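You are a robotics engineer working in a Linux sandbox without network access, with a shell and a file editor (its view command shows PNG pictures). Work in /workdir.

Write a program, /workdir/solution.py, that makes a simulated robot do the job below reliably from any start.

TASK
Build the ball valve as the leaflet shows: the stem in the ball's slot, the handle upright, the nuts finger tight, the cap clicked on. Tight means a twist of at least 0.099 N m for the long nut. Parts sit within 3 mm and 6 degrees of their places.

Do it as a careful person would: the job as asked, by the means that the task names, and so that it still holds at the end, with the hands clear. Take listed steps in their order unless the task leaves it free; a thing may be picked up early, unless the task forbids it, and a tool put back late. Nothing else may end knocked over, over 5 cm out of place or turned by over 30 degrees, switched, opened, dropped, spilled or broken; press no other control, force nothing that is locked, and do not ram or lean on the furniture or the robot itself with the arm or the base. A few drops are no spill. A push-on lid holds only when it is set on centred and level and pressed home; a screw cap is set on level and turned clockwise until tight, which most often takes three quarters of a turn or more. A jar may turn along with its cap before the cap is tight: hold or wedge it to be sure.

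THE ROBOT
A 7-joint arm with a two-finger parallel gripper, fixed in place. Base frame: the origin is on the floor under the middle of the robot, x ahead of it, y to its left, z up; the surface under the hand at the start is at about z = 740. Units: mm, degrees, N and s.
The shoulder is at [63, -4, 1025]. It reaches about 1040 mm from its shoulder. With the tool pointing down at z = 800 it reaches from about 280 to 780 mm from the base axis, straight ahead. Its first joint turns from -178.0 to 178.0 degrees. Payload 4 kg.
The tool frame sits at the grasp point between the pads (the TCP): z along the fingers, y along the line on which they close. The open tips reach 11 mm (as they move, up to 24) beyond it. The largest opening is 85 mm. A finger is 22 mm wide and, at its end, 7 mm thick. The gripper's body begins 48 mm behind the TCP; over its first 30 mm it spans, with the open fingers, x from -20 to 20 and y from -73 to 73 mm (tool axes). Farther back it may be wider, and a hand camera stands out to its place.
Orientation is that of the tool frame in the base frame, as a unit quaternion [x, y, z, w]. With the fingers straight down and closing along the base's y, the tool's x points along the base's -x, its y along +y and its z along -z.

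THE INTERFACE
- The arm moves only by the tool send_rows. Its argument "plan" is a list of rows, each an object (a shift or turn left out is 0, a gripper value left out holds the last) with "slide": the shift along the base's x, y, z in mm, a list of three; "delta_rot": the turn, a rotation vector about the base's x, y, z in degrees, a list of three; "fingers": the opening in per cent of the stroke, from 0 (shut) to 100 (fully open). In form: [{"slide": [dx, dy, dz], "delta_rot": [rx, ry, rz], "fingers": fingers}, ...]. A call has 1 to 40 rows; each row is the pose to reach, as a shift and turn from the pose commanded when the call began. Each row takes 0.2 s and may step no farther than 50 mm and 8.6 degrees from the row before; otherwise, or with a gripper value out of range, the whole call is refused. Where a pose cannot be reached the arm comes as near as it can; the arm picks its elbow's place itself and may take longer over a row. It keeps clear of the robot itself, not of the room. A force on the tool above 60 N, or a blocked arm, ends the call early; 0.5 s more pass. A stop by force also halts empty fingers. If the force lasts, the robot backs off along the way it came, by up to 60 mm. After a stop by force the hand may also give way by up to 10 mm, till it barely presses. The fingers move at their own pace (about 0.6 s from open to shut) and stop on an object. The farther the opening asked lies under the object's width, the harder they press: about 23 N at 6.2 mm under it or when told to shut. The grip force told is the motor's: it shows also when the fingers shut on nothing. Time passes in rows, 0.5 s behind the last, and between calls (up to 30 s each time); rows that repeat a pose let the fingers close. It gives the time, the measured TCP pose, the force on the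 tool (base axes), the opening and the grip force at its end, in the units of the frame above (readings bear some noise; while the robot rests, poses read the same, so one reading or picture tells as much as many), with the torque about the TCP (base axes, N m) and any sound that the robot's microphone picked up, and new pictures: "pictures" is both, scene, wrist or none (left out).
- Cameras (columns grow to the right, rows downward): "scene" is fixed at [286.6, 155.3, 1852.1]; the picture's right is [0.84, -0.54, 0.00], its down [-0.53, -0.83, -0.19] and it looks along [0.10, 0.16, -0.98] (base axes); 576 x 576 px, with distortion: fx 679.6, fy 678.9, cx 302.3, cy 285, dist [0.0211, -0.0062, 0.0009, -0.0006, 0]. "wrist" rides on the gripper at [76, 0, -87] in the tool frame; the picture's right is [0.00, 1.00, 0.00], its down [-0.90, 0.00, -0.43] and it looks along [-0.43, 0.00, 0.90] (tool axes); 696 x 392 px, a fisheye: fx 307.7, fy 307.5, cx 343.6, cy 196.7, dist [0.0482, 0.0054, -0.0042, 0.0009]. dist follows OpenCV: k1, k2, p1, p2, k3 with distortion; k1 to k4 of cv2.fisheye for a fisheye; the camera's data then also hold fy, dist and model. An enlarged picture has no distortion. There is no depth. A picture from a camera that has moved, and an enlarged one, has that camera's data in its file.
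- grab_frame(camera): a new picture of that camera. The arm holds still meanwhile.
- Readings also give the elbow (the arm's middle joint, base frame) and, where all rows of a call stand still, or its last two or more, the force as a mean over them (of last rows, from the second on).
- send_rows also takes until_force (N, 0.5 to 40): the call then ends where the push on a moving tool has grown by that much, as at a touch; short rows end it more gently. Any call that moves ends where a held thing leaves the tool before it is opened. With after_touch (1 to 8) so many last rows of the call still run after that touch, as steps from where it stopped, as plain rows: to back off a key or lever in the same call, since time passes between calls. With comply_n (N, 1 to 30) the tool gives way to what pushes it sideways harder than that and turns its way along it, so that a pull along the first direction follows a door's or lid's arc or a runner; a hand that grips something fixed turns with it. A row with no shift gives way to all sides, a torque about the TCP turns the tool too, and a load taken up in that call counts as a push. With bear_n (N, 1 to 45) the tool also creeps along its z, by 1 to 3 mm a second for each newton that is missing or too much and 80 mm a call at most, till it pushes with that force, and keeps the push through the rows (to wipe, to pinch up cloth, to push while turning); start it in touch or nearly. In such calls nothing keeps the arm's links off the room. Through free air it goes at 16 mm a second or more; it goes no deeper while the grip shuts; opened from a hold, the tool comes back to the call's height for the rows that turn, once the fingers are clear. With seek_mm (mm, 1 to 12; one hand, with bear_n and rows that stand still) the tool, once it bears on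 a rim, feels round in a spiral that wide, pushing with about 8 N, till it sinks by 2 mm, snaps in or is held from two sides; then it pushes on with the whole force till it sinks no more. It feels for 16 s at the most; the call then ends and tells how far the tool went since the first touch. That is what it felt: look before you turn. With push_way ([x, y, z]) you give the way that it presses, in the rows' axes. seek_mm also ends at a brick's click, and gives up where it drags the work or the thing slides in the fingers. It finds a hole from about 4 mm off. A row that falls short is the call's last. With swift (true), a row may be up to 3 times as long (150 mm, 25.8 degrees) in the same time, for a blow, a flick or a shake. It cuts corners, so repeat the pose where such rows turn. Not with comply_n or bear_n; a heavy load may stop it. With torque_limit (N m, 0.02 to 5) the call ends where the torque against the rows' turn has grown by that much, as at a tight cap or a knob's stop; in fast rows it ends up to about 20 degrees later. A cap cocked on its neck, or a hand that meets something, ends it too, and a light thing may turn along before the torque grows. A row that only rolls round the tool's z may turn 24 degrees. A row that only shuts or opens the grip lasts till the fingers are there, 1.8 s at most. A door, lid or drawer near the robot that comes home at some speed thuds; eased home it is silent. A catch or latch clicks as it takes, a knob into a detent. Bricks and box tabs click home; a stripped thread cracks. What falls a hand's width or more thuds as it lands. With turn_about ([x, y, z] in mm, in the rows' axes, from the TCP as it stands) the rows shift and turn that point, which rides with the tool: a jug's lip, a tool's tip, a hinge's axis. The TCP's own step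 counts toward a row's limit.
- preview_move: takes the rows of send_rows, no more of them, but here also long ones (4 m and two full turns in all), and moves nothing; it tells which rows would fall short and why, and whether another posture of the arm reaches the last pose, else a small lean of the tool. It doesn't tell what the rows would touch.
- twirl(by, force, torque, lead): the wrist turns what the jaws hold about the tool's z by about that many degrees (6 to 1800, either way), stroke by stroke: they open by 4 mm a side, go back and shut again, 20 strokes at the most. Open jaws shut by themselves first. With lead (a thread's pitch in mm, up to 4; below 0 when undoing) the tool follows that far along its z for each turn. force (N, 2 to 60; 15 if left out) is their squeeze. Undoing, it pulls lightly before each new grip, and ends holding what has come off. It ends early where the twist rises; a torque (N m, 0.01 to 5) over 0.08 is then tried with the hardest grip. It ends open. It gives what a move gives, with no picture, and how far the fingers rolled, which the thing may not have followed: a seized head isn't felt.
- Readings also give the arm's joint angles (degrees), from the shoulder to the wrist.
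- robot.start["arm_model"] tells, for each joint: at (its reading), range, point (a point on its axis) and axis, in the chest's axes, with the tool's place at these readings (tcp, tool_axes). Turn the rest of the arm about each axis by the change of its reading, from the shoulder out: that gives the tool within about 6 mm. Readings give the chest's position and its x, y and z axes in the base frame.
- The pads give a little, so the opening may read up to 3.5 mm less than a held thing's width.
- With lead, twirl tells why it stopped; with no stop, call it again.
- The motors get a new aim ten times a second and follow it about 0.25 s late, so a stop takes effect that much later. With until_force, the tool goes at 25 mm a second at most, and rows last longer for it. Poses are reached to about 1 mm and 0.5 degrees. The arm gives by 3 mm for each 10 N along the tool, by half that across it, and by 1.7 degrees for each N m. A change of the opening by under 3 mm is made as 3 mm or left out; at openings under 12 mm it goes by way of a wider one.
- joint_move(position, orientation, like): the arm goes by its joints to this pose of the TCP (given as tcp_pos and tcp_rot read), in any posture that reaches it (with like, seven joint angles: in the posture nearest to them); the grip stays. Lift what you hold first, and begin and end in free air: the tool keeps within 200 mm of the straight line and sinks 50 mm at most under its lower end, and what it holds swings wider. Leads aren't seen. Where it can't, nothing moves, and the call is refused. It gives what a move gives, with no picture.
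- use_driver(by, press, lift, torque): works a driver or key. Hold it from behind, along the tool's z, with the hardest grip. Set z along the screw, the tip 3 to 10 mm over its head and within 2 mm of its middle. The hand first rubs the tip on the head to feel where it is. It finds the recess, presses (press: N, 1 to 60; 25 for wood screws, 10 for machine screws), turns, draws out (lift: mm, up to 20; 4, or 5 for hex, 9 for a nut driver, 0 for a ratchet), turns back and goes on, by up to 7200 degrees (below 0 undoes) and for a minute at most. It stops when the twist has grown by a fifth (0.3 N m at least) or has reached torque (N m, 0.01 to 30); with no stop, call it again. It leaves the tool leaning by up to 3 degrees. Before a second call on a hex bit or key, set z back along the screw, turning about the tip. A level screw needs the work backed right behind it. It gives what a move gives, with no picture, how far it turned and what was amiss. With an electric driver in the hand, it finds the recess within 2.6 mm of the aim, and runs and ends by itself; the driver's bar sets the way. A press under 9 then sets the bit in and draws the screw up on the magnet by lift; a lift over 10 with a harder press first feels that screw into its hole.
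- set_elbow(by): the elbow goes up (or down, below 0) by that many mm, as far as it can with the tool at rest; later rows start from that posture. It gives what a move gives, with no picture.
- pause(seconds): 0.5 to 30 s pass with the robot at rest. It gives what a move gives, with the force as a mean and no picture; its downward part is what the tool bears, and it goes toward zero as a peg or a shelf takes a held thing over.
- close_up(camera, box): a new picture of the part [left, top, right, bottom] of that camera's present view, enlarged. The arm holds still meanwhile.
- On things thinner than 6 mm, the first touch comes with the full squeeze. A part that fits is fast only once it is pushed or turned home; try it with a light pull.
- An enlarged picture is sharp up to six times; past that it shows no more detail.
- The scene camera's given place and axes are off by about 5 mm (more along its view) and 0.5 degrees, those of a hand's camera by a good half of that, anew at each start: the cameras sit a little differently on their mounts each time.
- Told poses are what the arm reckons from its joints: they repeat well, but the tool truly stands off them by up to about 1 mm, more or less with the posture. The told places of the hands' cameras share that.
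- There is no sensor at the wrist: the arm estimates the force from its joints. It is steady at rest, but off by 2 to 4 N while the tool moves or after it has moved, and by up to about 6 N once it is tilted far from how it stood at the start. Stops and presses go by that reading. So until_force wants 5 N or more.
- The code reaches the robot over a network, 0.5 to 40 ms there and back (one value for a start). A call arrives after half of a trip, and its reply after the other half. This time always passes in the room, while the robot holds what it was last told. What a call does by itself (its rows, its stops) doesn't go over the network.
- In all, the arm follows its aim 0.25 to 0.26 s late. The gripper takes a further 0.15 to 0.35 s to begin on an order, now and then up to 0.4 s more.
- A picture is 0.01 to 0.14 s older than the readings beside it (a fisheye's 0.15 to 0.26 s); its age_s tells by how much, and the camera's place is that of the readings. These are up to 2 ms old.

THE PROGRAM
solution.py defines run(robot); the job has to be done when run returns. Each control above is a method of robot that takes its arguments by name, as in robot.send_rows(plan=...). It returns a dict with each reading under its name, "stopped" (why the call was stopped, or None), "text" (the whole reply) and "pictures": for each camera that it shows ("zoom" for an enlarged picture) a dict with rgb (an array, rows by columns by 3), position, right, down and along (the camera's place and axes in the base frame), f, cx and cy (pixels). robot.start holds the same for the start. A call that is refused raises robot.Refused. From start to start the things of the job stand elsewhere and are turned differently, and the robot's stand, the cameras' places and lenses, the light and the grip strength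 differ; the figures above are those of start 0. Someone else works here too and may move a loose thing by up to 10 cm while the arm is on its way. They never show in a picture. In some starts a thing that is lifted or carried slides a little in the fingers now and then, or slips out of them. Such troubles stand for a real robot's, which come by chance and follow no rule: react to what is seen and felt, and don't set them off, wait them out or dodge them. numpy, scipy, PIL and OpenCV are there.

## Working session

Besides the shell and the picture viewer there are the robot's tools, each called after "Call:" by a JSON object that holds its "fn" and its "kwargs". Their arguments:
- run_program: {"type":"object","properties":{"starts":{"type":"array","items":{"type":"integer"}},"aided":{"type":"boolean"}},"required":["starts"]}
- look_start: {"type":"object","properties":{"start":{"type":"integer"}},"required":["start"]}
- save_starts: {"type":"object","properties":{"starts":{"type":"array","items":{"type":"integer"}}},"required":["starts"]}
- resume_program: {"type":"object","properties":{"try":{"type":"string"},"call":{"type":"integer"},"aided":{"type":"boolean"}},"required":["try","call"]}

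Start 0 reads:
t: 0.0
tcp_pos: [429.6, 312.6, 1079.8]
tcp_rot: [0.001, 1.0, 0.001, 0.001]
wrist_force: [0.0, 0.0, 0.0]
torque: [0.0, 0.0, 0.0]
opening: 85.3
grip_force: 0.1
joint angles: [37.0, 24.0, -5.1, 69.8, 2.1, 86.2, 138.2]
elbow: [199.0, 98.1, 1410.0]
chest position: [-0.1, 0.1, 1024.8]
chest axes: [[1.0, 0.0, 0.0], [0.0, 1.0, 0.0], [0.0, 0.0, 1.0]]
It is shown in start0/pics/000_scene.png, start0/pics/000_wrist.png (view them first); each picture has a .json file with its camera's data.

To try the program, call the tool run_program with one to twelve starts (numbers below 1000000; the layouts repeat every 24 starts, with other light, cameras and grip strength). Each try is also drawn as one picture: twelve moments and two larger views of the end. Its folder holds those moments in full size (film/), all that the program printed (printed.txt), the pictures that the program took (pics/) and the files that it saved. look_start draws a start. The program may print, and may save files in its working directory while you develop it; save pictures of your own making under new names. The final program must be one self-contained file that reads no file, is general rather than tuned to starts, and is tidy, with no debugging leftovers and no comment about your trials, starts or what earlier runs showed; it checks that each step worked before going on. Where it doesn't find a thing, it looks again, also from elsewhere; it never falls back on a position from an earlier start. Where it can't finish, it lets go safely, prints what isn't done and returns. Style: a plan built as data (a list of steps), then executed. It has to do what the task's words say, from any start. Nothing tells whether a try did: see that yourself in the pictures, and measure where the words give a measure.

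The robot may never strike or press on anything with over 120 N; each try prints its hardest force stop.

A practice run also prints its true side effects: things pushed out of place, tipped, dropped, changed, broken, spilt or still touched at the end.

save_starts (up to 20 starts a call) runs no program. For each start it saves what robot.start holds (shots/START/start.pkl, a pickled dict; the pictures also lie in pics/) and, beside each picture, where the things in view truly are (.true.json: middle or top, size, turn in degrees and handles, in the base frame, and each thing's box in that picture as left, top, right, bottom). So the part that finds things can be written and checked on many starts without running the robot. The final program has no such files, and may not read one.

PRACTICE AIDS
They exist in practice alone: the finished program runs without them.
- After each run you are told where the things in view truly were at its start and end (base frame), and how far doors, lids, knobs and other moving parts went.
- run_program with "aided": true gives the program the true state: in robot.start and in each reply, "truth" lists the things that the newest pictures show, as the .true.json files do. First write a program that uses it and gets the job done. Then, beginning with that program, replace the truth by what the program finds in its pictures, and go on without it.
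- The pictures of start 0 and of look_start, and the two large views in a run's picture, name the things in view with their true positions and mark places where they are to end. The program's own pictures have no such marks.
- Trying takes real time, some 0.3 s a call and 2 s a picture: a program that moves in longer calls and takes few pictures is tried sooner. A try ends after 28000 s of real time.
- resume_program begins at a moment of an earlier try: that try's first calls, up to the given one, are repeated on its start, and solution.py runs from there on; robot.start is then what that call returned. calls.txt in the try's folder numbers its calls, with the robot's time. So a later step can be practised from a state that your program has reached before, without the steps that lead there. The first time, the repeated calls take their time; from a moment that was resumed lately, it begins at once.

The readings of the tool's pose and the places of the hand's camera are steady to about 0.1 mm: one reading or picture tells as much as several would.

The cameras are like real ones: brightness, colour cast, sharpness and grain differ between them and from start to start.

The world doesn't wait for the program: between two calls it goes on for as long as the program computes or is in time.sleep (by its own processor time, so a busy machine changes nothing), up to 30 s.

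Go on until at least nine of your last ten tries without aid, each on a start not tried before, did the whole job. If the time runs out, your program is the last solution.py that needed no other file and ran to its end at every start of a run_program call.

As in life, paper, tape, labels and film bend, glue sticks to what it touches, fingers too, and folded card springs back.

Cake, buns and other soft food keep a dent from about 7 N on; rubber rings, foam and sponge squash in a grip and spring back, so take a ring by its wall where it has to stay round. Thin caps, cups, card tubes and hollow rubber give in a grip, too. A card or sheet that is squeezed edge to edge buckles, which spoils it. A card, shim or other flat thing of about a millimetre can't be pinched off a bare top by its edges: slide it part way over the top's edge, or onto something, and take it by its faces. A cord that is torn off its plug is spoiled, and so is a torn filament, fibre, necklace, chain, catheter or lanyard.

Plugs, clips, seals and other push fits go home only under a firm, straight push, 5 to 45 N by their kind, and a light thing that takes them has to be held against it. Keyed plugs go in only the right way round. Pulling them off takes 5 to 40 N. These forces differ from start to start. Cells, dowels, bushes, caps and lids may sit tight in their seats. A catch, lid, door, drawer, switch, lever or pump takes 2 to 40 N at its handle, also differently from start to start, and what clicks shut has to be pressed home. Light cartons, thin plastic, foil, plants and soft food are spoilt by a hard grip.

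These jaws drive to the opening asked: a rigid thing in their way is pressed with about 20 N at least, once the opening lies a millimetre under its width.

```bash
cd /workdir; ls -laR . | head -50; cat start0/pics/*.json; nproc; free -g; python3 -V
```

```text
.:
total 16
drwxr-xr-x  4 agent agent 4096 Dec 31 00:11 .
drwxr-xr-x 22 root  root  4096 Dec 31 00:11 ..
drwxr-xr-x  2 agent agent 4096 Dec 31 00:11 pics
drwxr-xr-x  3 agent agent 4096 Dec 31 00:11 start0

./pics:
total 8
drwxr-xr-x 2 agent agent 4096 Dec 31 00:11 .
drwxr-xr-x 4 agent agent 4096 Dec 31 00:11 ..

./start0:
total 12
drwxr-xr-x 3 agent agent 4096 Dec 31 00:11 .
drwxr-xr-x 4 agent agent 4096 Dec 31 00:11 ..
drwxr-xr-x 2 agent agent 4096 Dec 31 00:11 pics

./start0/pics:
total 904
drwxr-xr-x 2 agent agent   4096 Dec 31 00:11 .
drwxr-xr-x 3 agent agent   4096 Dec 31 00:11 ..
-rw-r--r-- 1 agent agent    272 Jan  1  1970 000_scene.json
-rw-r--r-- 1 agent agent 441468 Jan  1  1970 000_scene.png
-rw-r--r-- 1 agent agent    265 Jan  1  1970 000_wrist.json
-rw-r--r-- 1 agent agent 464056 Jan  1  1970 000_wrist.png
{"position": [286.6, 155.3, 1852.1], "right": [0.8445, -0.5355, 0.0], "down": [-0.5255, -0.8287, -0.193], "along": [0.1033, 0.163, -0.9812], "f": 679.6, "cx": 302.3, "cy": 285.0, "fy": 678.9, "dist": [0.0211, -0.0062, 0.0009, -0.0006, 0], "model": "radial", "age_s": 0.03}{"position": [353.0, 312.9, 1166.6], "right": [0.001, 1.0, 0.0027], "down": [0.902, -0.0021, 0.4318], "along": [0.4318, 0.002, -0.902], "f": 307.7, "cx": 343.6, "cy": 196.7, "fy": 307.5, "dist": [0.0482, 0.0054, -0.0042, 0.0009], "model": "fisheye", "age_s": 0.224}2
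               total        used        free      shared  buff/cache   available
Mem:               3           0           3           0           0           3
Swap:              0           0           0
Python 3.13.15
```

View /workdir/start0/pics/000_scene.png

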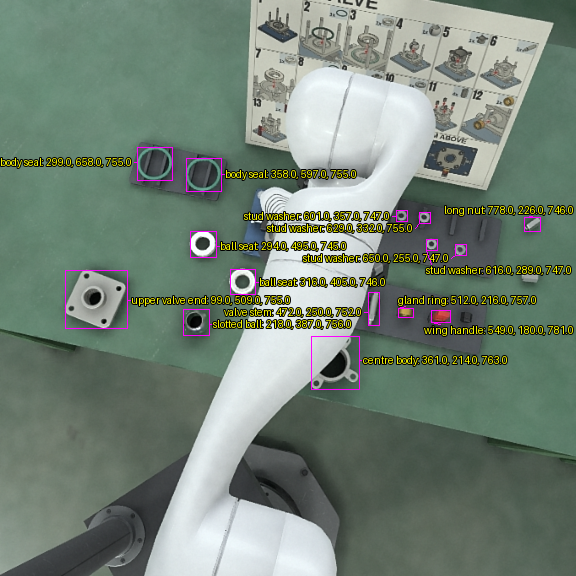

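View /workdir/start0/pics/000_wrist.png

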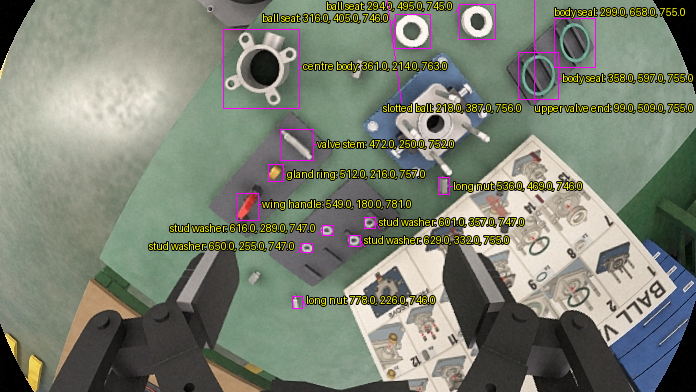

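Call:
{"fn": "save_starts", "kwargs": {"starts": [0,1,2,3,4,5,6,7,8,9,10,11]}}

```text
shots/0: start.pkl, pics/000_scene.true.json, pics/000_wrist.true.json
shots/1: start.pkl, pics/000_scene.true.json, pics/000_wrist.true.json
shots/2: start.pkl, pics/000_scene.true.json, pics/000_wrist.true.json
shots/3: start.pkl, pics/000_scene.true.json, pics/000_wrist.true.json
shots/4: start.pkl, pics/000_scene.true.json, pics/000_wrist.true.json
shots/5: start.pkl, pics/000_scene.true.json, pics/000_wrist.true.json
shots/6: start.pkl, pics/000_scene.true.json, pics/000_wrist.true.json
shots/7: start.pkl, pics/000_scene.true.json, pics/000_wrist.true.json
shots/8: start.pkl, pics/000_scene.true.json, pics/000_wrist.true.json
shots/9: start.pkl, pics/000_scene.true.json, pics/000_wrist.true.json
shots/10: start.pkl, pics/000_scene.true.json, pics/000_wrist.true.json
shots/11: start.pkl, pics/000_scene.true.json, pics/000_wrist.true.json
```

```bash
cd /workdir; ls -R shots | head -30; ls pics | head; python3 -c "
import pickle
d=pickle.load(open('shots/0/start.pkl','rb'))
for k,v in d.items():
    if k=='pictures':
        for c,p in v.items(): print(c,{a:(b if a!='rgb' else b.shape) for a,b in p.items()})
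    else: print(k,v)
"; pip list 2>/dev/null
```

```text
shots:
0
1
10
11
2
3
4
5
6
7
8
9

shots/0:
pics
start.pkl

shots/0/pics:
000_scene.json
000_scene.png
000_scene.true.json
000_wrist.json
000_wrist.png
000_wrist.true.json

shots/1:
pics
start.pkl

stopped None
text t: 0.0
tcp_pos: [429.6, 312.6, 1079.8]
tcp_rot: [0.001, 1.0, 0.001, 0.001]
wrist_force: [0.0, 0.0, 0.0]
torque: [0.0, 0.0, 0.0]
opening: 85.3
grip_force: 0.1
joint angles: [37.0, 24.0, -5.1, 69.8, 2.1, 86.2, 138.2]
elbow: [199.0, 98.1, 1410.0]
chest position: [-0.1, 0.1, 1024.8]
chest axes: [[1.0, 0.0, 0.0], [0.0, 1.0, 0.0], [0.0, 0.0, 1.0]]
t 0.0
tcp_pos [429.6, 312.6, 1079.8]
tcp_rot [0.001, 1.0, 0.001, 0.001]
wrist_force [0.0, 0.0, 0.0]
torque [0.0, 0.0, 0.0]
opening 85.3
grip_force 0.1
joint angles [37.0, 24.0, -5.1, 69.8, 2.1, 86.2, 138.2]
elbow [199.0, 98.1, 1410.0]
chest position [-0.1, 0.1, 1024.8]
chest axes [[1.0, 0.0, 0.0], [0.0, 1.0, 0.0], [0.0, 0.0, 1.0]]
scene {'position': array([ 286.6,  155.3, 1852.1]), 'right': array([ 0.8445, -0.5355,  0.    ]), 'down': array([-0.5255, -0.8287, -0.193 ]), 'along': array([ 0.1033,  0.163 , -0.9812]), 'f': 679.6, 'cx': 302.3, 'cy': 285.0, 'fy': 678.9, 'dist': array([ 0.0211, -0.0062,  0.0009, -0.0006,  0.    ]), 'model': 'radial', 'age_s': 0.03, 'rgb': (576, 576, 3)}
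wrist {'position': array([ 353. ,  312.9, 1166.6]), 'right': array([0.001 , 1.    , 0.0027]), 'down': array([ 0.902 , -0.0021,  0.4318]), 'along': array([ 0.4318,  0.002 , -0.902 ]), 'f': 307.7, 'cx': 343.6, 'cy': 196.7, 'fy': 307.5, 'dist': array([ 0.0482,  0.0054, -0.0042,  0.0009]), 'model': 'fisheye', 'age_s': 0.224, 'rgb': (392, 696, 3)}
arm_model {'at': [36.97, 23.96, -5.07, 69.83, 2.07, 86.16, 138.21], 'range': [[-175.0, 175.0], [-126.0, 126.0], [-175.0, 175.0], [2.0, 145.0], [-175.0, 175.0], [-117.0, 117.0], [-175.0, 175.0]], 'point': [[60.0, 0.0, -128.4], [63.2, -4.3, 0.0], [135.3, 42.0, 192.2], [199.4, 98.1, 384.7], [350.4, 241.4, 371.5], [429.1, 311.9, 364.6], [429.3, 312.2, 197.2]], 'axis': [[0.0, 0.0, 1.0], [-0.6014, 0.799, 0.0], [-0.3245, -0.2443, -0.9138], [-0.6635, 0.7473, 0.0359], [-0.7447, -0.6643, 0.0646], [-0.6657, 0.7462, -0.0001], [-0.0018, -0.0014, 1.0]], 'slides': [False, False, False, False, False, False, False], 'tcp': [429.6, 312.4, 55.1], 'tool_axes': [[-1.0, 0.001, -0.0018], [0.001, 1.0, 0.0014], [0.0018, 0.0014, -1.0]]}
```

```bash
cd /workdir; cat shots/0/pics/000_scene.true.json; echo; cat shots/0/pics/000_wrist.true.json; python3 -c "
import numpy, scipy, cv2, PIL; print(numpy.__version__, scipy.__version__, cv2.__version__, PIL.__version__)
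import importlib
for m in ['matplotlib','sklearn','torch','skimage','numba','mujoco']:
    try: importlib.import_module(m); print(m,'ok')
    except Exception as e: print(m,'no')
"; which gcc g++ cc
```

```text
{"time_s": 0.0, "things": [{"name": "body seal", "centre": [358.0, 597.0, 755.0], "size": [58.0, 58.0, 3.0], "yaw": -47.0, "tilt": 0, "foot_top_z": [754.0, 757.0], "box": [186, 158, 221, 191]}, {"name": "body seal", "centre": [299.0, 658.0, 755.0], "size": [58.0, 58.0, 3.0], "yaw": -47.0, "tilt": 0, "foot_top_z": [754.0, 757.0], "box": [137, 147, 172, 180]}, {"name": "ball seat", "centre": [316.0, 405.0, 746.0], "size": [41.0, 41.0, 11.0], "yaw": 109.0, "tilt": 0, "foot_top_z": [740.0, 751.0], "box": [230, 269, 255, 294]}, {"name": "ball seat", "centre": [294.0, 495.0, 745.0], "size": [41.0, 41.0, 11.0], "yaw": -65.0, "tilt": 180, "foot_top_z": [740.0, 751.0], "box": [190, 231, 216, 257]}, {"name": "slotted ball", "centre": [218.0, 387.0, 756.0], "size": [41.0, 41.0, 32.0], "yaw": -95.0, "tilt": 0, "foot_top_z": [740.0, 772.0], "box": [183, 309, 209, 335]}, {"name": "centre body", "centre": [361.0, 214.0, 763.0], "size": [74.0, 83.0, 46.0], "yaw": -112.0, "tilt": 0, "foot_top_z": [740.0, 786.0], "box": [311, 336, 359, 389]}, {"name": "upper valve end", "centre": [99.0, 509.0, 755.0], "size": [80.0, 80.0, 29.0], "yaw": -144.0, "tilt": 0, "foot_top_z": [740.0, 769.0], "box": [65, 270, 127, 328]}, {"name": "stud washer", "centre": [601.0, 357.0, 747.0], "size": [17.0, 17.0, 2.0], "yaw": -44.0, "tilt": 0, "foot_top_z": [746.0, 748.0], "box": [396, 210, 407, 221]}, {"name": "stud washer", "centre": [629.0, 332.0, 755.0], "size": [17.0, 17.0, 2.0], "yaw": -45.0, "tilt": 0, "foot_top_z": [754.0, 756.0], "box": [419, 212, 430, 223]}, {"name": "stud washer", "centre": [650.0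, 255.0, 747.0], "size": [17.0, 17.0, 2.0], "yaw": -40.0, "tilt": 0, "foot_top_z": [746.0, 748.0], "box": [455, 244, 466, 255]}, {"name": "stud washer", "centre": [616.0, 289.0, 747.0], "size": [17.0, 17.0, 2.0], "yaw": -15.0, "tilt": 0, "foot_top_z": [746.0, 748.0], "box": [426, 239, 437, 250]}, {"name": "valve stem", "centre": [472.0, 250.0, 752.0], "size": [12.0, 12.0, 56.0], "yaw": -45.0, "tilt": 90, "foot_top_z": [746.0, 758.0], "box": [368, 292, 379, 325]}, {"name": "gland ring", "centre": [512.0, 216.0, 757.0], "size": [22.0, 22.0, 10.0], "yaw": -45.0, "tilt": 90, "foot_top_z": [746.0, 768.0], "box": [398, 308, 413, 317]}, {"name": "wing handle", "centre": [549.0, 180.0, 781.0], "size": [18.0, 69.0, 8.0], "yaw": -45.0, "tilt": 90, "foot_top_z": [746.0, 815.0], "box": [431, 310, 450, 322]}, {"name": "long nut", "centre": [778.0, 226.0, 746.0], "size": [13.0, 15.0, 24.0], "yaw": -43.0, "tilt": 90, "foot_top_z": [740.0, 753.0], "box": [524, 217, 540, 231]}, {"name": "long nut", "centre": [536.0, 469.0, 746.0], "size": [13.0, 15.0, 24.0], "yaw": 174.0, "tilt": 90, "foot_top_z": [740.0, 753.0]}]}
{"time_s": 0.0, "things": [{"name": "body seal", "centre": [358.0, 597.0, 755.0], "size": [58.0, 58.0, 3.0], "yaw": -47.0, "tilt": 0, "foot_top_z": [754.0, 757.0], "box": [518, 52, 558, 99]}, {"name": "body seal", "centre": [299.0, 658.0, 755.0], "size": [58.0, 58.0, 3.0], "yaw": -47.0, "tilt": 0, "foot_top_z": [754.0, 757.0], "box": [554, 18, 595, 67]}, {"name": "ball seat", "centre": [316.0, 405.0, 746.0], "size": [41.0, 41.0, 11.0], "yaw": 109.0, "tilt": 0, "foot_top_z": [740.0, 751.0], "box": [395, 14, 430, 48]}, {"name": "ball seat", "centre": [294.0, 495.0, 745.0], "size": [41.0, 41.0, 11.0], "yaw": -65.0, "tilt": 180, "foot_top_z": [740.0, 751.0], "box": [459, 4, 495, 39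]}, {"name": "slotted ball", "centre": [218.0, 387.0, 756.0], "size": [41.0, 41.0, 32.0], "yaw": -95.0, "tilt": 0, "foot_top_z": [740.0, 772.0], "box": [383, -62, 420, -27]}, {"name": "centre body", "centre": [361.0, 214.0, 763.0], "size": [74.0, 83.0, 46.0], "yaw": -112.0, "tilt": 0, "foot_top_z": [740.0, 786.0], "box": [223, 29, 299, 108]}, {"name": "upper valve end", "centre": [99.0, 509.0, 755.0], "size": [80.0, 80.0, 29.0], "yaw": -144.0, "tilt": 0, "foot_top_z": [740.0, 769.0], "box": [441, -149, 536, -64]}, {"name": "stud washer", "centre": [601.0, 357.0, 747.0], "size": [17.0, 17.0, 2.0], "yaw": -44.0, "tilt": 0, "foot_top_z": [746.0, 748.0], "box": [364, 217, 375, 228]}, {"name": "stud washer", "centre": [629.0, 332.0, 755.0], "size": [17.0, 17.0, 2.0], "yaw": -45.0, "tilt": 0, "foot_top_z": [754.0, 756.0], "box": [349, 235, 360, 246]}, {"name": "stud washer", "centre": [650.0, 255.0, 747.0], "size": [17.0, 17.0, 2.0], "yaw": -40.0, "tilt": 0, "foot_top_z": [746.0, 748.0], "box": [301, 243, 312, 252]}, {"name": "stud washer", "centre": [616.0, 289.0, 747.0], "size": [17.0, 17.0, 2.0], "yaw": -15.0, "tilt": 0, "foot_top_z": [746.0, 748.0], "box": [322, 225, 333, 235]}, {"name": "valve stem", "centre": [472.0, 250.0, 752.0], "size": [12.0, 12.0, 56.0], "yaw": -45.0, "tilt": 90, "foot_top_z": [746.0, 758.0], "box": [280, 129, 313, 160]}, {"name": "gland ring", "centre": [512.0, 216.0, 757.0], "size": [22.0, 22.0, 10.0], "yaw": -45.0, "tilt": 90, "foot_top_z": [746.0, 768.0], "box": [268, 164, 283, 181]}, {"name": "wing handle", "centre": [549.0, 180.0, 781.0], "size": [18.0, 69.0, 8.0], "yaw": -45.0, "tilt": 90, "foot_top_z": [746.0, 815.0], "box": [237, 193, 258, 220]}, {"name": "long nut", "centre": [778.0, 226.0, 746.0], "size": [13.0, 15.0, 24.0], "yaw": -43.0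, "tilt": 90, "foot_top_z": [740.0, 753.0], "box": [292, 296, 302, 308]}, {"name": "long nut", "centre": [536.0, 469.0, 746.0], "size": [13.0, 15.0, 24.0], "yaw": 174.0, "tilt": 90, "foot_top_z": [740.0, 753.0], "box": [438, 177, 449, 194]}]}2.3.5 1.16.1 4.12.0 12.3.0
matplotlib no
sklearn no
torch no
skimage no
numba no
mujoco okwhich: no gcc in (/usr/local/sbin:/usr/local/bin:/usr/sbin:/usr/bin:/sbin:/bin)
which: no g++ in (/usr/local/sbin:/usr/local/bin:/usr/sbin:/usr/bin:/sbin:/bin)
which: no cc in (/usr/local/sbin:/usr/local/bin:/usr/sbin:/usr/bin:/sbin:/bin)
```

```bash
cd /workdir; python3 -c "
from PIL import Image
im=Image.new('RGB',(576*3,576*2))
for i in range(6):
    im.paste(Image.open(f'shots/{i}/pics/000_scene.png'),((i%3)*576,(i//3)*576))
im.save('/tmp/a.png')
im=Image.new('RGB',(576*3,576*2))
for i in range(6):
    im.paste(Image.open(f'shots/{i+6}/pics/000_scene.png'),((i%3)*576,(i//3)*576))
im.save('/tmp/b.png')
"
```

```text
(no output)
```

View /tmp/a.png

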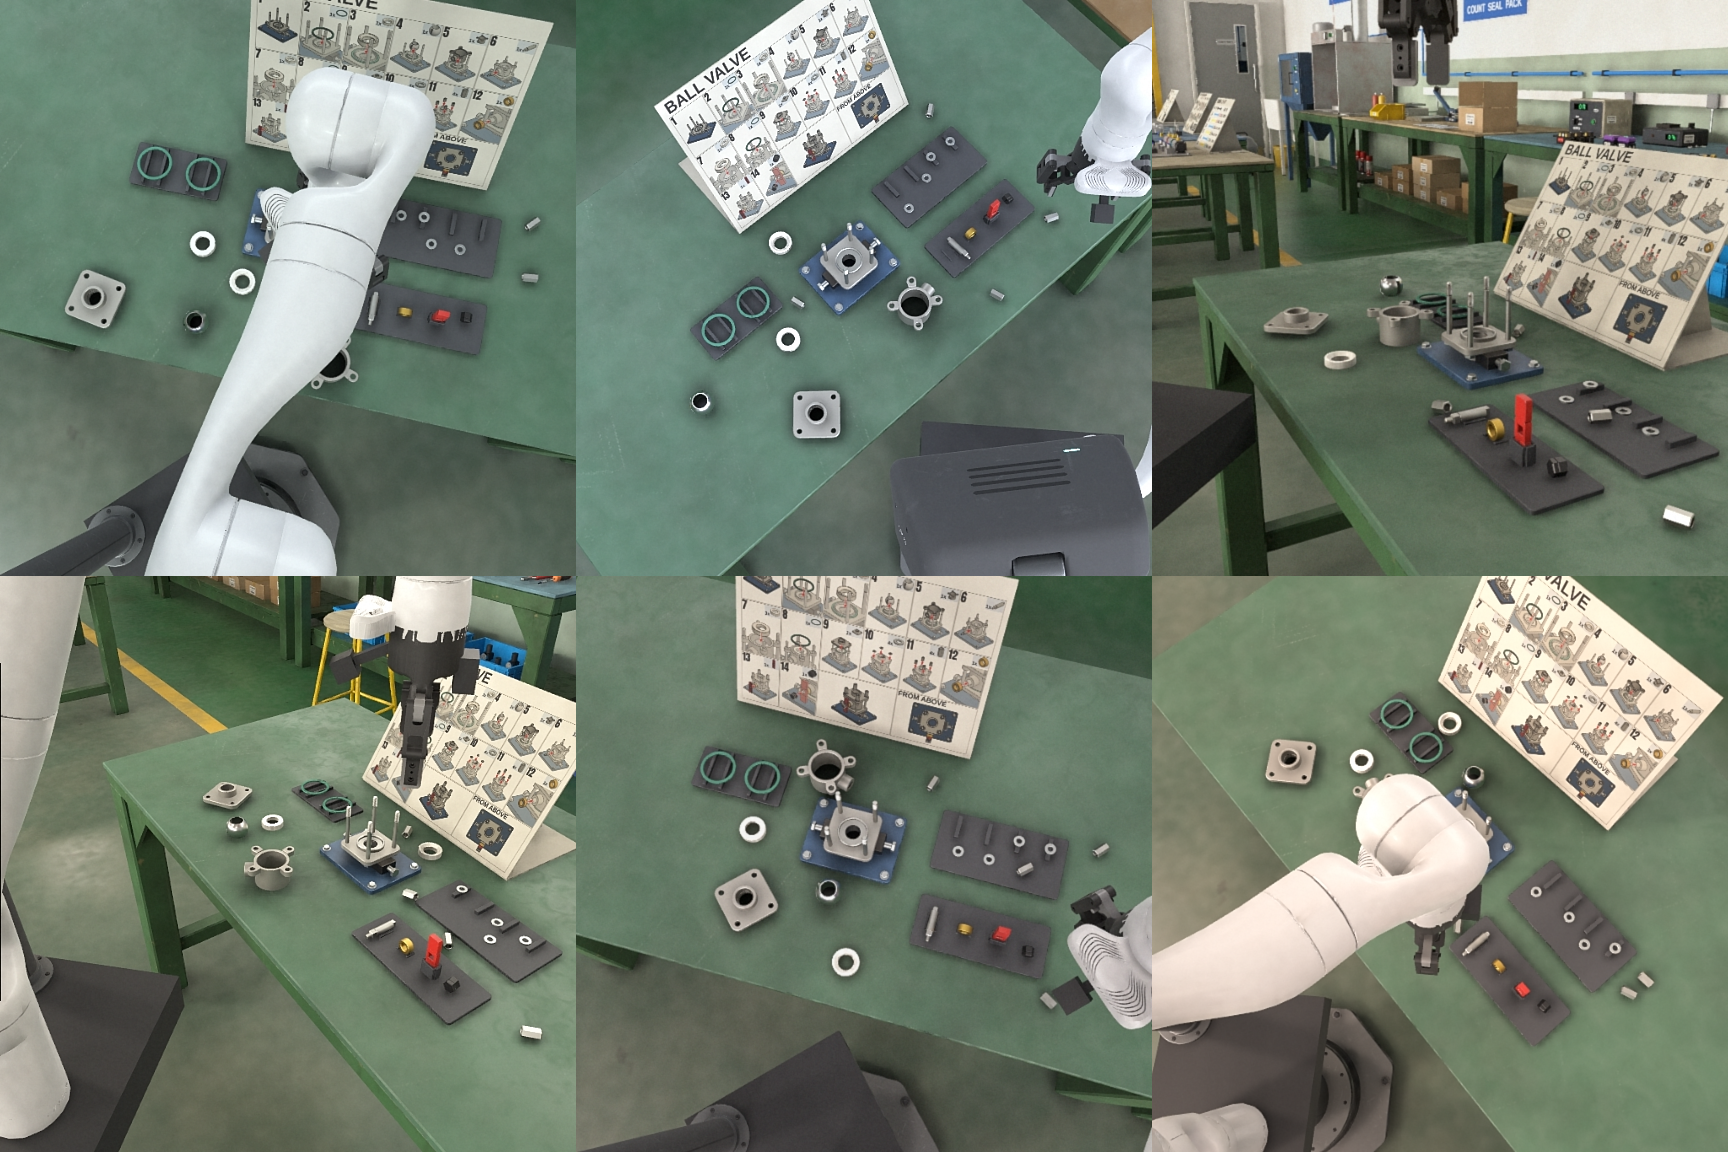

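Call:
{"fn": "save_starts", "kwargs": {"starts": [12,13,14,15,16,17,18,19,20,21,22,23]}}

```text
shots/12: start.pkl, pics/000_scene.true.json, pics/000_wrist.true.json
shots/13: start.pkl, pics/000_scene.true.json, pics/000_wrist.true.json
shots/14: start.pkl, pics/000_scene.true.json, pics/000_wrist.true.json
shots/15: start.pkl, pics/000_scene.true.json, pics/000_wrist.true.json
shots/16: start.pkl, pics/000_scene.true.json, pics/000_wrist.true.json
shots/17: start.pkl, pics/000_scene.true.json, pics/000_wrist.true.json
shots/18: start.pkl, pics/000_scene.true.json, pics/000_wrist.true.json
shots/19: start.pkl, pics/000_scene.true.json, pics/000_wrist.true.json
shots/20: start.pkl, pics/000_scene.true.json, pics/000_wrist.true.json
shots/21: start.pkl, pics/000_scene.true.json, pics/000_wrist.true.json
shots/22: start.pkl, pics/000_scene.true.json, pics/000_wrist.true.json
shots/23: start.pkl, pics/000_scene.true.json, pics/000_wrist.true.json
```

View /tmp/b.png

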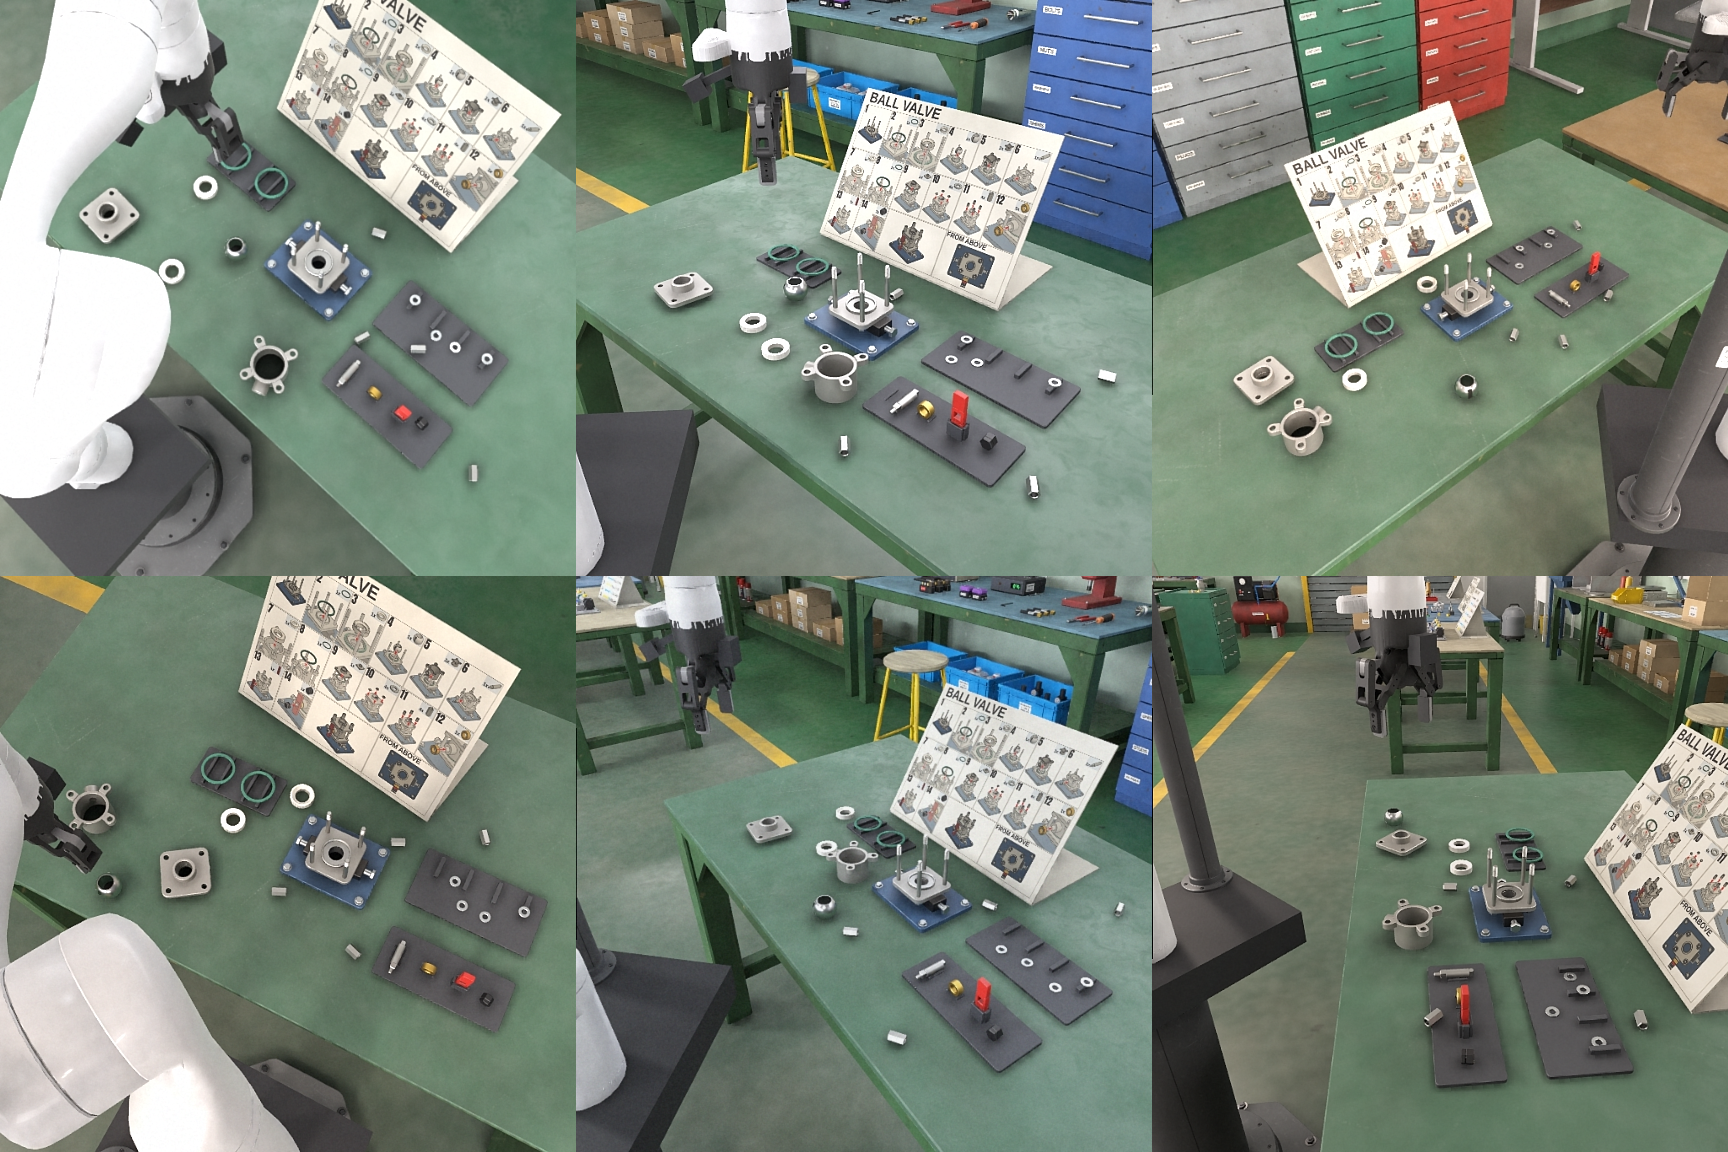

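```bash
cd /workdir; python3 -c "
import pickle, numpy as np
np.set_printoptions(precision=2,suppress=True,linewidth=200)
for i in range(24):
    d=pickle.load(open(f'shots/{i}/start.pkl','rb'))
    s=d['pictures']['scene'];w=d['pictures']['wrist']
    print(i,d['tcp_pos'],d['tcp_rot'],d['joint angles'],'chest',d['chest position'],d['chest axes'],'elbow',d['elbow'])
    print('    scene',s['position'],s['along'],s['f'],s['rgb'].shape,s.get('model'),'wrist',w['position']-d['tcp_pos'],w['along'],w['f'],w['rgb'].shape,w.get('model'))
"
```

```text
0 [429.6, 312.6, 1079.8] [0.001, 1.0, 0.001, 0.001] [37.0, 24.0, -5.1, 69.8, 2.1, 86.2, 138.2] chest [-0.1, 0.1, 1024.8] [[1.0, 0.0, 0.0], [0.0, 1.0, 0.0], [0.0, 0.0, 1.0]] elbow [199.0, 98.1, 1410.0]
    scene [ 286.6  155.3 1852.1] [ 0.1   0.16 -0.98] 679.6 (576, 576, 3) radial wrist [-76.6   0.3  86.8] [ 0.43  0.   -0.9 ] 307.7 (392, 696, 3) fisheye
1 [459.4, 16.4, 1077.4] [0.001, 1.0, 0.0, 0.0] [-46.4, 39.5, -92.5, 85.1, 39.6, 95.4, 137.5] chest [-0.1, -0.1, 1024.8] [[1.0, 0.0002, 0.0], [-0.0002, 1.0, 0.0], [0.0, 0.0, 1.0]] elbow [233.0, -199.1, 1353.0]
    scene [ -44.9  273.1 2128.7] [ 0.31  0.02 -0.95] 800.8 (576, 576, 3) radial wrist [-76.   -0.8  86.8] [ 0.43 -0.   -0.9 ] 307.7 (392, 696, 3) fisheye
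2 [410.4, 151.3, 1119.1] [0.0, 1.0, 0.0, 0.0] [-8.2, 12.7, -40.4, 81.8, 8.2, 88.5, 148.3] chest [0.1, -0.1, 1024.7] [[1.0, 0.0002, 0.0], [-0.0002, 1.0, 0.0], [0.0, 0.0, 1.0]] elbow [146.1, -18.8, 1436.0]
    scene [ 640.4 -512.7 1113.5] [-0.27  0.92 -0.27] 737.3 (576, 576, 3) radial wrist [-76.8  -0.9  86.8] [ 0.43 -0.   -0.9 ] 307.7 (392, 696, 3) fisheye
3 [455.9, 296.4, 1073.3] [0.0, 1.0, 0.0, 0.0] [30.6, 25.9, -10.4, 68.3, 4.5, 86.1, 139.8] chest [-0.2, -0.1, 1024.9] [[1.0, 0.0, 0.0], [0.0, 1.0, 0.0], [0.0, 0.0, 1.0]] elbow [220.0, 88.0, 1404.1]
    scene [ 459.5 -323.2 1386.1] [-0.16  0.78 -0.6 ] 605.0 (576, 576, 3) radial wrist [-75.7  -0.4  86.9] [ 0.43  0.   -0.9 ] 307.7 (392, 696, 3) fisheye
4 [448.4, 102.1, 1070.3] [0.0, 1.0, 0.0, 0.0] [-29.6, 24.5, -66.3, 86.1, 22.4, 84.0, 142.9] chest [0.0, 0.0, 1025.0] [[1.0, 0.0002, 0.0], [-0.0002, 1.0, 0.0], [0.0, 0.0, 1.0]] elbow [202.0, -90.9, 1409.8]
    scene [ 189.5  123.1 1773.1] [ 0.15  0.27 -0.95] 665.6 (576, 576, 3) radial wrist [-76.2  -0.5  86.6] [ 0.43  0.   -0.9 ] 307.7 (392, 696, 3) fisheye
5 [341.8, 307.9, 1028.1] [0.0, 1.0, 0.0, 0.0] [47.5, 16.0, 0.1, 90.9, 0.0, 73.1, 132.6] chest [0.0, -0.1, 1024.7] [[1.0, 0.0, 0.0], [0.0, 1.0, 0.0], [0.0, 0.0, 1.0]] elbow [143.1, 82.0, 1429.1]
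    scene [ 379.9  167.2 1792.6] [-0.02  0.27 -0.96] 633.7 (576, 576, 3) radial wrist [-76.5   0.5  86.7] [ 0.43  0.   -0.9 ] 307.7 (392, 696, 3) fisheye
6 [448.6, 100.3, 1115.5] [0.0, 1.0, 0.001, -0.001] [-31.0, 25.7, -72.5, 78.6, 24.4, 92.9, 141.6] chest [-0.2, -0.0, 1024.9] [[1.0, -0.0004, 0.0], [0.0004, 1.0, 0.0], [0.0, 0.0, 1.0]] elbow [206.9, -99.9, 1406.0]
    scene [ 227.5 -262.  1789.7] [ 0.22  0.2  -0.96] 639.2 (576, 576, 3) radial wrist [-77.    0.   86.9] [ 0.43 -0.   -0.9 ] 307.7 (392, 696, 3) fisheye
7 [280.3, 364.3, 1035.6] [0.0, 1.0, 0.0, -0.001] [56.9, 17.0, -2.3, 88.1, 0.6, 74.9, 120.7] chest [0.1, 0.0, 1024.7] [[1.0, 0.0002, 0.0], [-0.0002, 1.0, 0.0], [0.0, 0.0, 1.0]] elbow [131.9, 100.1, 1426.9]
    scene [ 368.9 -470.  1365.2] [ 0.06  0.85 -0.53] 652.9 (576, 576, 3) radial wrist [-76.8  -0.3  87. ] [ 0.43  0.   -0.9 ] 307.7 (392, 696, 3) fisheye
8 [427.0, 104.8, 1135.5] [0.0, 1.0, 0.0, 0.0] [-28.0, 17.4, -61.3, 78.5, 15.3, 92.8, 148.6] chest [-0.1, 0.2, 1024.9] [[1.0, 0.0002, 0.0], [-0.0002, 1.0, 0.0], [0.0, 0.0, 1.0]] elbow [161.8, -63.9, 1428.0]
    scene [-518.6  408.6 1549.7] [ 0.75  0.07 -0.65] 575.0 (576, 576, 3) radial wrist [-76.    0.   86.8] [ 0.43  0.   -0.9 ] 307.7 (392, 696, 3) fisheye
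9 [272.4, 370.3, 1049.8] [0.0, 1.0, 0.0, -0.001] [58.0, 16.7, -2.7, 85.9, 0.7, 77.5, 119.3] chest [-0.0, -0.3, 1024.7] [[1.0, 0.0, 0.0], [0.0, 1.0, 0.0], [0.0, 0.0, 1.0]] elbow [129.1, 99.1, 1427.8]
    scene [ 140.7  -32.6 1795. ] [ 0.31  0.16 -0.94] 672.5 (576, 576, 3) radial wrist [-76.4  -1.   86.9] [ 0.43 -0.   -0.9 ] 307.7 (392, 696, 3) fisheye
10 [90.7, 450.6, 1056.8] [0.0, 1.0, 0.001, 0.001] [83.6, 19.8, -3.4, 80.3, 1.3, 79.9, 93.0] chest [0.0, -0.0, 1024.7] [[1.0, 0.0002, 0.0], [-0.0002, 1.0, 0.0], [0.0, 0.0, 1.0]] elbow [81.2, 140.0, 1421.0]
    scene [ 511.7 -375.  1382.5] [-0.14  0.81 -0.56] 559.8 (576, 576, 3) radial wrist [-76.5  -1.   86.4] [ 0.43  0.   -0.9 ] 307.7 (392, 696, 3) fisheye
11 [302.9, 341.7, 1064.5] [-0.001, 1.0, 0.0, 0.0] [53.8, 15.2, -0.8, 85.2, 0.2, 79.6, 125.4] chest [-0.1, 0.0, 1024.8] [[1.0, 0.0002, 0.0], [-0.0002, 1.0, 0.0], [0.0, 0.0, 1.0]] elbow [129.0, 86.0, 1431.0]
    scene [ 883.1 -230.5 1293. ] [-0.55  0.67 -0.49] 569.7 (576, 576, 3) radial wrist [-75.5   0.7  86.6] [ 0.43 -0.   -0.9 ] 307.7 (392, 696, 3) fisheye
12 [370.2, -271.4, 1097.9] [0.0, 1.0, 0.0, 0.0] [-32.9, 13.4, 11.2, 81.6, -2.6, 85.2, -136.0] chest [-0.1, -0.1, 1025.0] [[1.0, -0.0004, 0.0], [0.0004, 1.0, 0.0], [0.0, 0.0, 1.0]] elbow [140.0, -57.9, 1433.9]
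    scene [ -61.6 -638.  1095.7] [ 0.63  0.75 -0.22] 759.2 (576, 576, 3) radial wrist [-77.2  -0.3  86.6] [ 0.43  0.   -0.9 ] 307.7 (392, 696, 3) fisheye
13 [310.6, -337.9, 1091.1] [0.001, 1.0, 0.0, 0.0] [-52.5, 14.8, 1.5, 80.9, -0.4, 84.3, -126.1] chest [0.1, -0.2, 1024.8] [[1.0, -0.0004, 0.0], [0.0004, 1.0, 0.0], [0.0, 0.0, 1.0]] elbow [121.1, -89.1, 1432.0]
    scene [ 184.4 -847.5 1111.7] [ 0.29  0.91 -0.3 ] 637.9 (576, 576, 3) radial wrist [-75.7   0.5  86.4] [ 0.43 -0.   -0.9 ] 307.7 (392, 696, 3) fisheye
14 [343.9, 303.5, 1085.8] [0.002, 1.0, 0.0, 0.0] [46.8, 14.2, 0.1, 82.6, 0.0, 83.1, 133.1] chest [0.2, 0.1, 1024.7] [[1.0, 0.0002, 0.0], [-0.0002, 1.0, 0.0], [0.0, 0.0, 1.0]] elbow [135.0, 72.0, 1433.0]
    scene [ 502.5 -580.5 1750.6] [-0.02  0.75 -0.66] 800.8 (576, 576, 3) radial wrist [-77.3   0.4  86.9] [ 0.43 -0.   -0.9 ] 307.7 (392, 696, 3) fisheye
15 [326.9, 323.5, 1044.8] [0.0, 1.0, 0.0, 0.0] [50.3, 15.7, 0.0, 88.2, 0.0, 76.1, 129.6] chest [-0.0, -0.1, 1024.7] [[1.0, 0.0, 0.0], [0.0, 1.0, 0.0], [0.0, 0.0, 1.0]] elbow [137.0, 83.9, 1429.9]
    scene [ 614.  -284.9 1561. ] [-0.19  0.69 -0.7 ] 662.6 (576, 576, 3) radial wrist [-76.9   0.1  86.9] [ 0.43  0.   -0.9 ] 307.7 (392, 696, 3) fisheye
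16 [301.5, 224.9, 1126.1] [0.0, 1.0, 0.0, 0.0] [38.6, 2.3, -4.3, 89.5, 0.2, 88.3, 137.1] chest [-0.0, 0.1, 1024.9] [[1.0, 0.0002, 0.0], [-0.0002, 1.0, 0.0], [0.0, 0.0, 1.0]] elbow [76.0, 5.8, 1445.1]
    scene [ 591.8 -302.3 1400.3] [-0.34  0.73 -0.6 ] 535.7 (576, 576, 3) radial wrist [-76.4  -0.7  86.7] [ 0.43 -0.   -0.9 ] 307.7 (392, 696, 3) fisheye
17 [275.0, 368.8, 1070.1] [0.0, 1.0, 0.0, 0.0] [58.2, 16.1, -1.8, 83.0, 0.5, 80.9, 119.9] chest [-0.1, -0.0, 1024.7] [[1.0, 0.0, 0.0], [0.0, 1.0, 0.0], [0.0, 0.0, 1.0]] elbow [125.9, 96.1, 1428.9]
    scene [ 105.2 -358.1 1564.6] [ 0.51  0.47 -0.72] 749.2 (576, 576, 3) radial wrist [-76.5  -0.5  86.9] [ 0.43 -0.   -0.9 ] 307.7 (392, 696, 3) fisheye
18 [435.6, -324.6, 1063.8] [0.0, 1.0, 0.0, 0.0] [-25.0, 26.8, 27.1, 70.5, -11.8, 85.5, -129.5] chest [0.0, -0.0, 1024.9] [[1.0, 0.0, 0.0], [0.0, 1.0, 0.0], [0.0, 0.0, 1.0]] elbow [231.1, -87.0, 1399.1]
    scene [-226.8 -685.5 1410.9] [ 0.71  0.31 -0.64] 590.3 (576, 576, 3) radial wrist [-75.3   0.4  86.6] [ 0.43 -0.   -0.9 ] 307.7 (392, 696, 3) fisheye
19 [448.9, 100.1, 1032.9] [0.0, 1.0, 0.0, 0.0] [-28.9, 25.3, -63.5, 91.6, 23.1, 77.6, 142.5] chest [0.2, -0.1, 1024.7] [[1.0, 0.0002, 0.0], [-0.0002, 1.0, 0.0], [0.0, 0.0, 1.0]] elbow [208.9, -92.1, 1407.9]
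    scene [ 302.4   16.7 2128.4] [-0.01  0.33 -0.94] 800.8 (576, 576, 3) radial wrist [-75.8  -0.4  86.8] [ 0.43 -0.   -0.9 ] 307.7 (392, 696, 3) fisheye
20 [487.7, 240.8, 1033.7] [-0.001, 1.0, 0.001, 0.001] [7.5, 30.1, -37.2, 74.7, 17.9, 80.8, 136.3] chest [0.0, -0.1, 1024.9] [[1.0, 0.0002, 0.0], [-0.0002, 1.0, 0.0], [0.0, 0.0, 1.0]] elbow [267.0, 21.0, 1390.9]
    scene [ 546.5 -430.8 1451.9] [-0.1   0.81 -0.58] 689.4 (576, 576, 3) radial wrist [-76.1  -0.9  86.6] [ 0.43  0.   -0.9 ] 307.7 (392, 696, 3) fisheye
21 [-5.3, 376.2, 1105.6] [-0.001, 1.0, 0.0, 0.0] [98.8, 9.4, -1.1, 85.1, 0.2, 85.5, 80.2] chest [0.1, 0.0, 1024.6] [[1.0, 0.0002, 0.0], [-0.0002, 1.0, 0.0], [0.0, 0.0, 1.0]] elbow [54.9, 69.1, 1439.8]
    scene [ 716.3 -511.5 1587.9] [-0.37  0.72 -0.59] 800.8 (576, 576, 3) radial wrist [-76.4   1.   86.8] [ 0.43  0.   -0.9 ] 307.7 (392, 696, 3) fisheye
22 [459.3, 85.2, 1080.3] [0.0, 1.0, 0.0, 0.0] [-29.6, 23.6, -62.4, 83.4, 20.9, 85.4, 147.6] chest [0.1, 0.0, 1024.8] [[1.0, 0.0, 0.0], [0.0, 1.0, 0.0], [0.0, 0.0, 1.0]] elbow [197.8, -88.0, 1413.0]
    scene [ 744.7 -354.3 1244.9] [-0.3   0.85 -0.43] 655.2 (576, 576, 3) radial wrist [-76.1   0.4  86.7] [ 0.43 -0.   -0.9 ] 307.7 (392, 696, 3) fisheye
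23 [139.7, 349.2, 1129.7] [-0.001, 1.0, 0.0, 0.0] [76.7, 6.0, -0.3, 84.7, 0.0, 89.3, 103.1] chest [-0.1, -0.1, 1024.8] [[1.0, 0.0002, 0.0], [-0.0002, 1.0, 0.0], [0.0, 0.0, 1.0]] elbow [75.0, 42.0, 1443.0]
    scene [ 406.8 -153.2 1655.4] [-0.04  0.58 -0.81] 631.8 (576, 576, 3) radial wrist [-75.3  -0.4  86.6] [ 0.43  0.   -0.9 ] 307.7 (392, 696, 3) fisheye
```

```bash
cd /workdir; cat > solution.py <<'E'
import numpy as np
from PIL import Image
def run(robot):
    print(robot.start.get('truth'))
    n=0
    for box in [(150,0,300,110),(260,0,410,110),(340,10,460,130),(150,60,300,190),(260,80,410,200),(220,190,350,320),(340,310,490,410),(350,220,500,330)]:
        r=robot.close_up(camera='scene',box=list(box))
        p=r['pictures']['zoom']
        print({k:(v if k!='rgb' else v.shape) for k,v in p.items()})
    print(r['text'])
E
```

```text
(no output)
```

Call:
{"fn": "run_program", "kwargs": {"starts": [4], "aided": true}}

```text
start 4: the program ran to its end; ended at 0 s after 8 calls; force stops 0; side effects: none; picture: runs/003_start4/film.png
truly, at the start (base frame, mm): body seal middle [248.0, 639.0, 755.0], turned -49.0 degrees; body seal middle [191.0, 692.0, 755.0], turned -45.0 degrees; ball seat middle [221.0, 300.0, 746.0], turned -59.0 degrees; ball seat middle [193.0, 568.0, 745.0], turned -73.0 degrees; slotted ball middle [251.0, 409.0, 756.0], turned 147.0 degrees; centre body middle [348.0, 588.0, 763.0], turned 28.0 degrees; upper valve end middle [132.0, 464.0, 755.0], turned -89.0 degrees; stud washer middle [466.0, 368.0, 747.0], turned -26.0 degrees; stud washer middle [502.0, 332.0, 747.0], turned -53.0 degrees; stud washer middle [559.0, 332.0, 755.0], turned -45.0 degrees; stud washer middle [595.0, 296.0, 755.0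], turned -48.0 degrees; valve stem middle [366.0, 285.0, 752.0], turned -45.0 degrees; gland ring middle [406.0, 252.0, 757.0], turned -45.0 degrees; wing handle middle [443.0, 215.0, 781.0], turned -45.0 degrees; long nut middle [668.0, 256.0, 746.0], turned 31.0 degrees; long nut middle [542.0, 289.0, 752.0], turned 160.0 degrees
truly, at the end (base frame, mm): body seal middle [248.0, 639.0, 755.0], turned -49.0 degrees; body seal middle [191.0, 692.0, 755.0], turned -45.0 degrees; ball seat middle [221.0, 300.0, 746.0], turned -59.0 degrees; ball seat middle [193.0, 568.0, 745.0], turned -73.0 degrees; slotted ball middle [251.0, 409.0, 756.0], turned 147.0 degrees; centre body middle [348.0, 588.0, 763.0], turned 28.0 degrees; upper valve end middle [132.0, 464.0, 755.0], turned -89.0 degrees; stud washer middle [466.0, 368.0, 747.0], turned -26.0 degrees; stud washer middle [502.0, 332.0, 747.0], turned -53.0 degrees; stud washer middle [559.0, 332.0, 755.0], turned -45.0 degrees; stud washer middle [595.0, 296.0, 755.0], turned -48.0 degrees; valve stem middle [366.0, 285.0, 752.0], turned -45.0 degrees; gland ring middle [406.0, 252.0, 757.0], turned -45.0 degrees; wing handle middle [443.0, 215.0, 781.0], turned -45.0 degrees; long nut middle [668.0, 256.0, 746.0], turned 31.0 degrees; long nut middle [542.0, 289.0, 752.0], turned 160.0 degrees
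', 'centre': [443.0, 215.0, 781.0], 'size': [18.0, 69.0, 8.0], 'yaw': -45.0, 'tilt': 90, 'foot_top_z': [746.0, 815.0]}, {'name': 'long nut', 'centre': [668.0, 256.0, 746.0], 'size': [13.0, 15.0, 24.0], 'yaw': 31.0, 'tilt': 90, 'foot_top_z': [740.0, 753.0]}, {'name': 'long nut', 'centre': [542.0, 289.0, 752.0], 'size': [13.0, 15.0, 24.0], 'yaw': 160.0, 'tilt': 90, 'foot_top_z': [746.0, 759.0]}]
{'position': array([ 189.5,  123.1, 1773.1]), 'right': array([ 0.871 , -0.4913,  0.    ]), 'down': array([-0.4679, -0.8295, -0.3049]), 'along': array([ 0.1498,  0.2656, -0.9524]), 'f': 2560.7, 'cx': 584.3, 'cy': 1166.1, 'age_s': 0.11, 'rgb': (576, 576, 3)}
{'position': array([ 189.5,  123.1, 1773.1]), 'right': array([ 0.871 , -0.4913,  0.    ]), 'down': array([-0.4679, -0.8295, -0.3049]), 'along': array([ 0.1498,  0.2656, -0.9524]), 'f': 2559.3, 'cx': 162.1, 'cy': 1165.5, 'age_s': 0.074, 'rgb': (576, 576, 3)}
{'position': array([ 189.5,  123.1, 1773.1]), 'right': array([ 0.871 , -0.4913,  0.    ]), 'down': array([-0.4679, -0.8295, -0.3049]), 'along': array([ 0.1498,  0.2656, -0.9524]), 'f': 3199.5, 'cx': -181.1, 'cy': 1320.3, 'age_s': 0.104, 'rgb': (576, 576, 3)}
{'position': array([ 189.5,  123.1, 1773.1]), 'right': array([ 0.871 , -0.4913,  0.    ]), 'down': array([-0.4679, -0.8295, -0.3049]), 'along': array([ 0.1498,  0.2656, -0.9524]), 'f': 2560.7, 'cx': 584.6, 'cy': 903.1, 'age_s': 0.077, 'rgb': (576, 576, 3)}
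{'position': array([ 189.5,  123.1, 1773.1]), 'right': array([ 0.871 , -0.4913,  0.    ]), 'down': array([-0.4679, -0.8295, -0.3049]), 'along': array([ 0.1498,  0.2656, -0.9524]), 'f': 2556.4, 'cx': 162.2, 'cy': 844.8, 'age_s': 0.05, 'rgb': (576, 576, 3)}
{'position': array([ 189.5,  123.1, 1773.1]), 'right': array([ 0.871 , -0.4913,  0.    ]), 'down': array([-0.4679, -0.8295, -0.3049]), 'along': array([ 0.1498,  0.2656, -0.9524]), 'f': 2946.9, 'cx': 364.5, 'cy': 420.8, 'age_s': 0.08, 'rgb': (576, 576, 3)}
{'position': array([ 189.5,  123.1, 1773.1]), 'right': array([ 0.871 , -0.4913,  0.    ]), 'down': array([-0.4679, -0.8295, -0.3049]), 'along': array([ 0.1498,  0.2656, -0.9524]), 'f': 2559.3, 'cx': -144.8, 'cy': -0.3, 'age_s': 0.11, 'rgb': (576, 576, 3)}
{'position': array([ 189.5,  123.1, 1773.1]), 'right': array([ 0.871 , -0.4913,  0.    ]), 'down': array([-0.4679, -0.8295, -0.3049]), 'along': array([ 0.1498,  0.2656, -0.9524]), 'f': 2559.3, 'cx': -183.4, 'cy': 326.5, 'age_s': 0.083, 'rgb': (576, 576, 3)}
3.85 times; it has an f, cx and cy of its own
```

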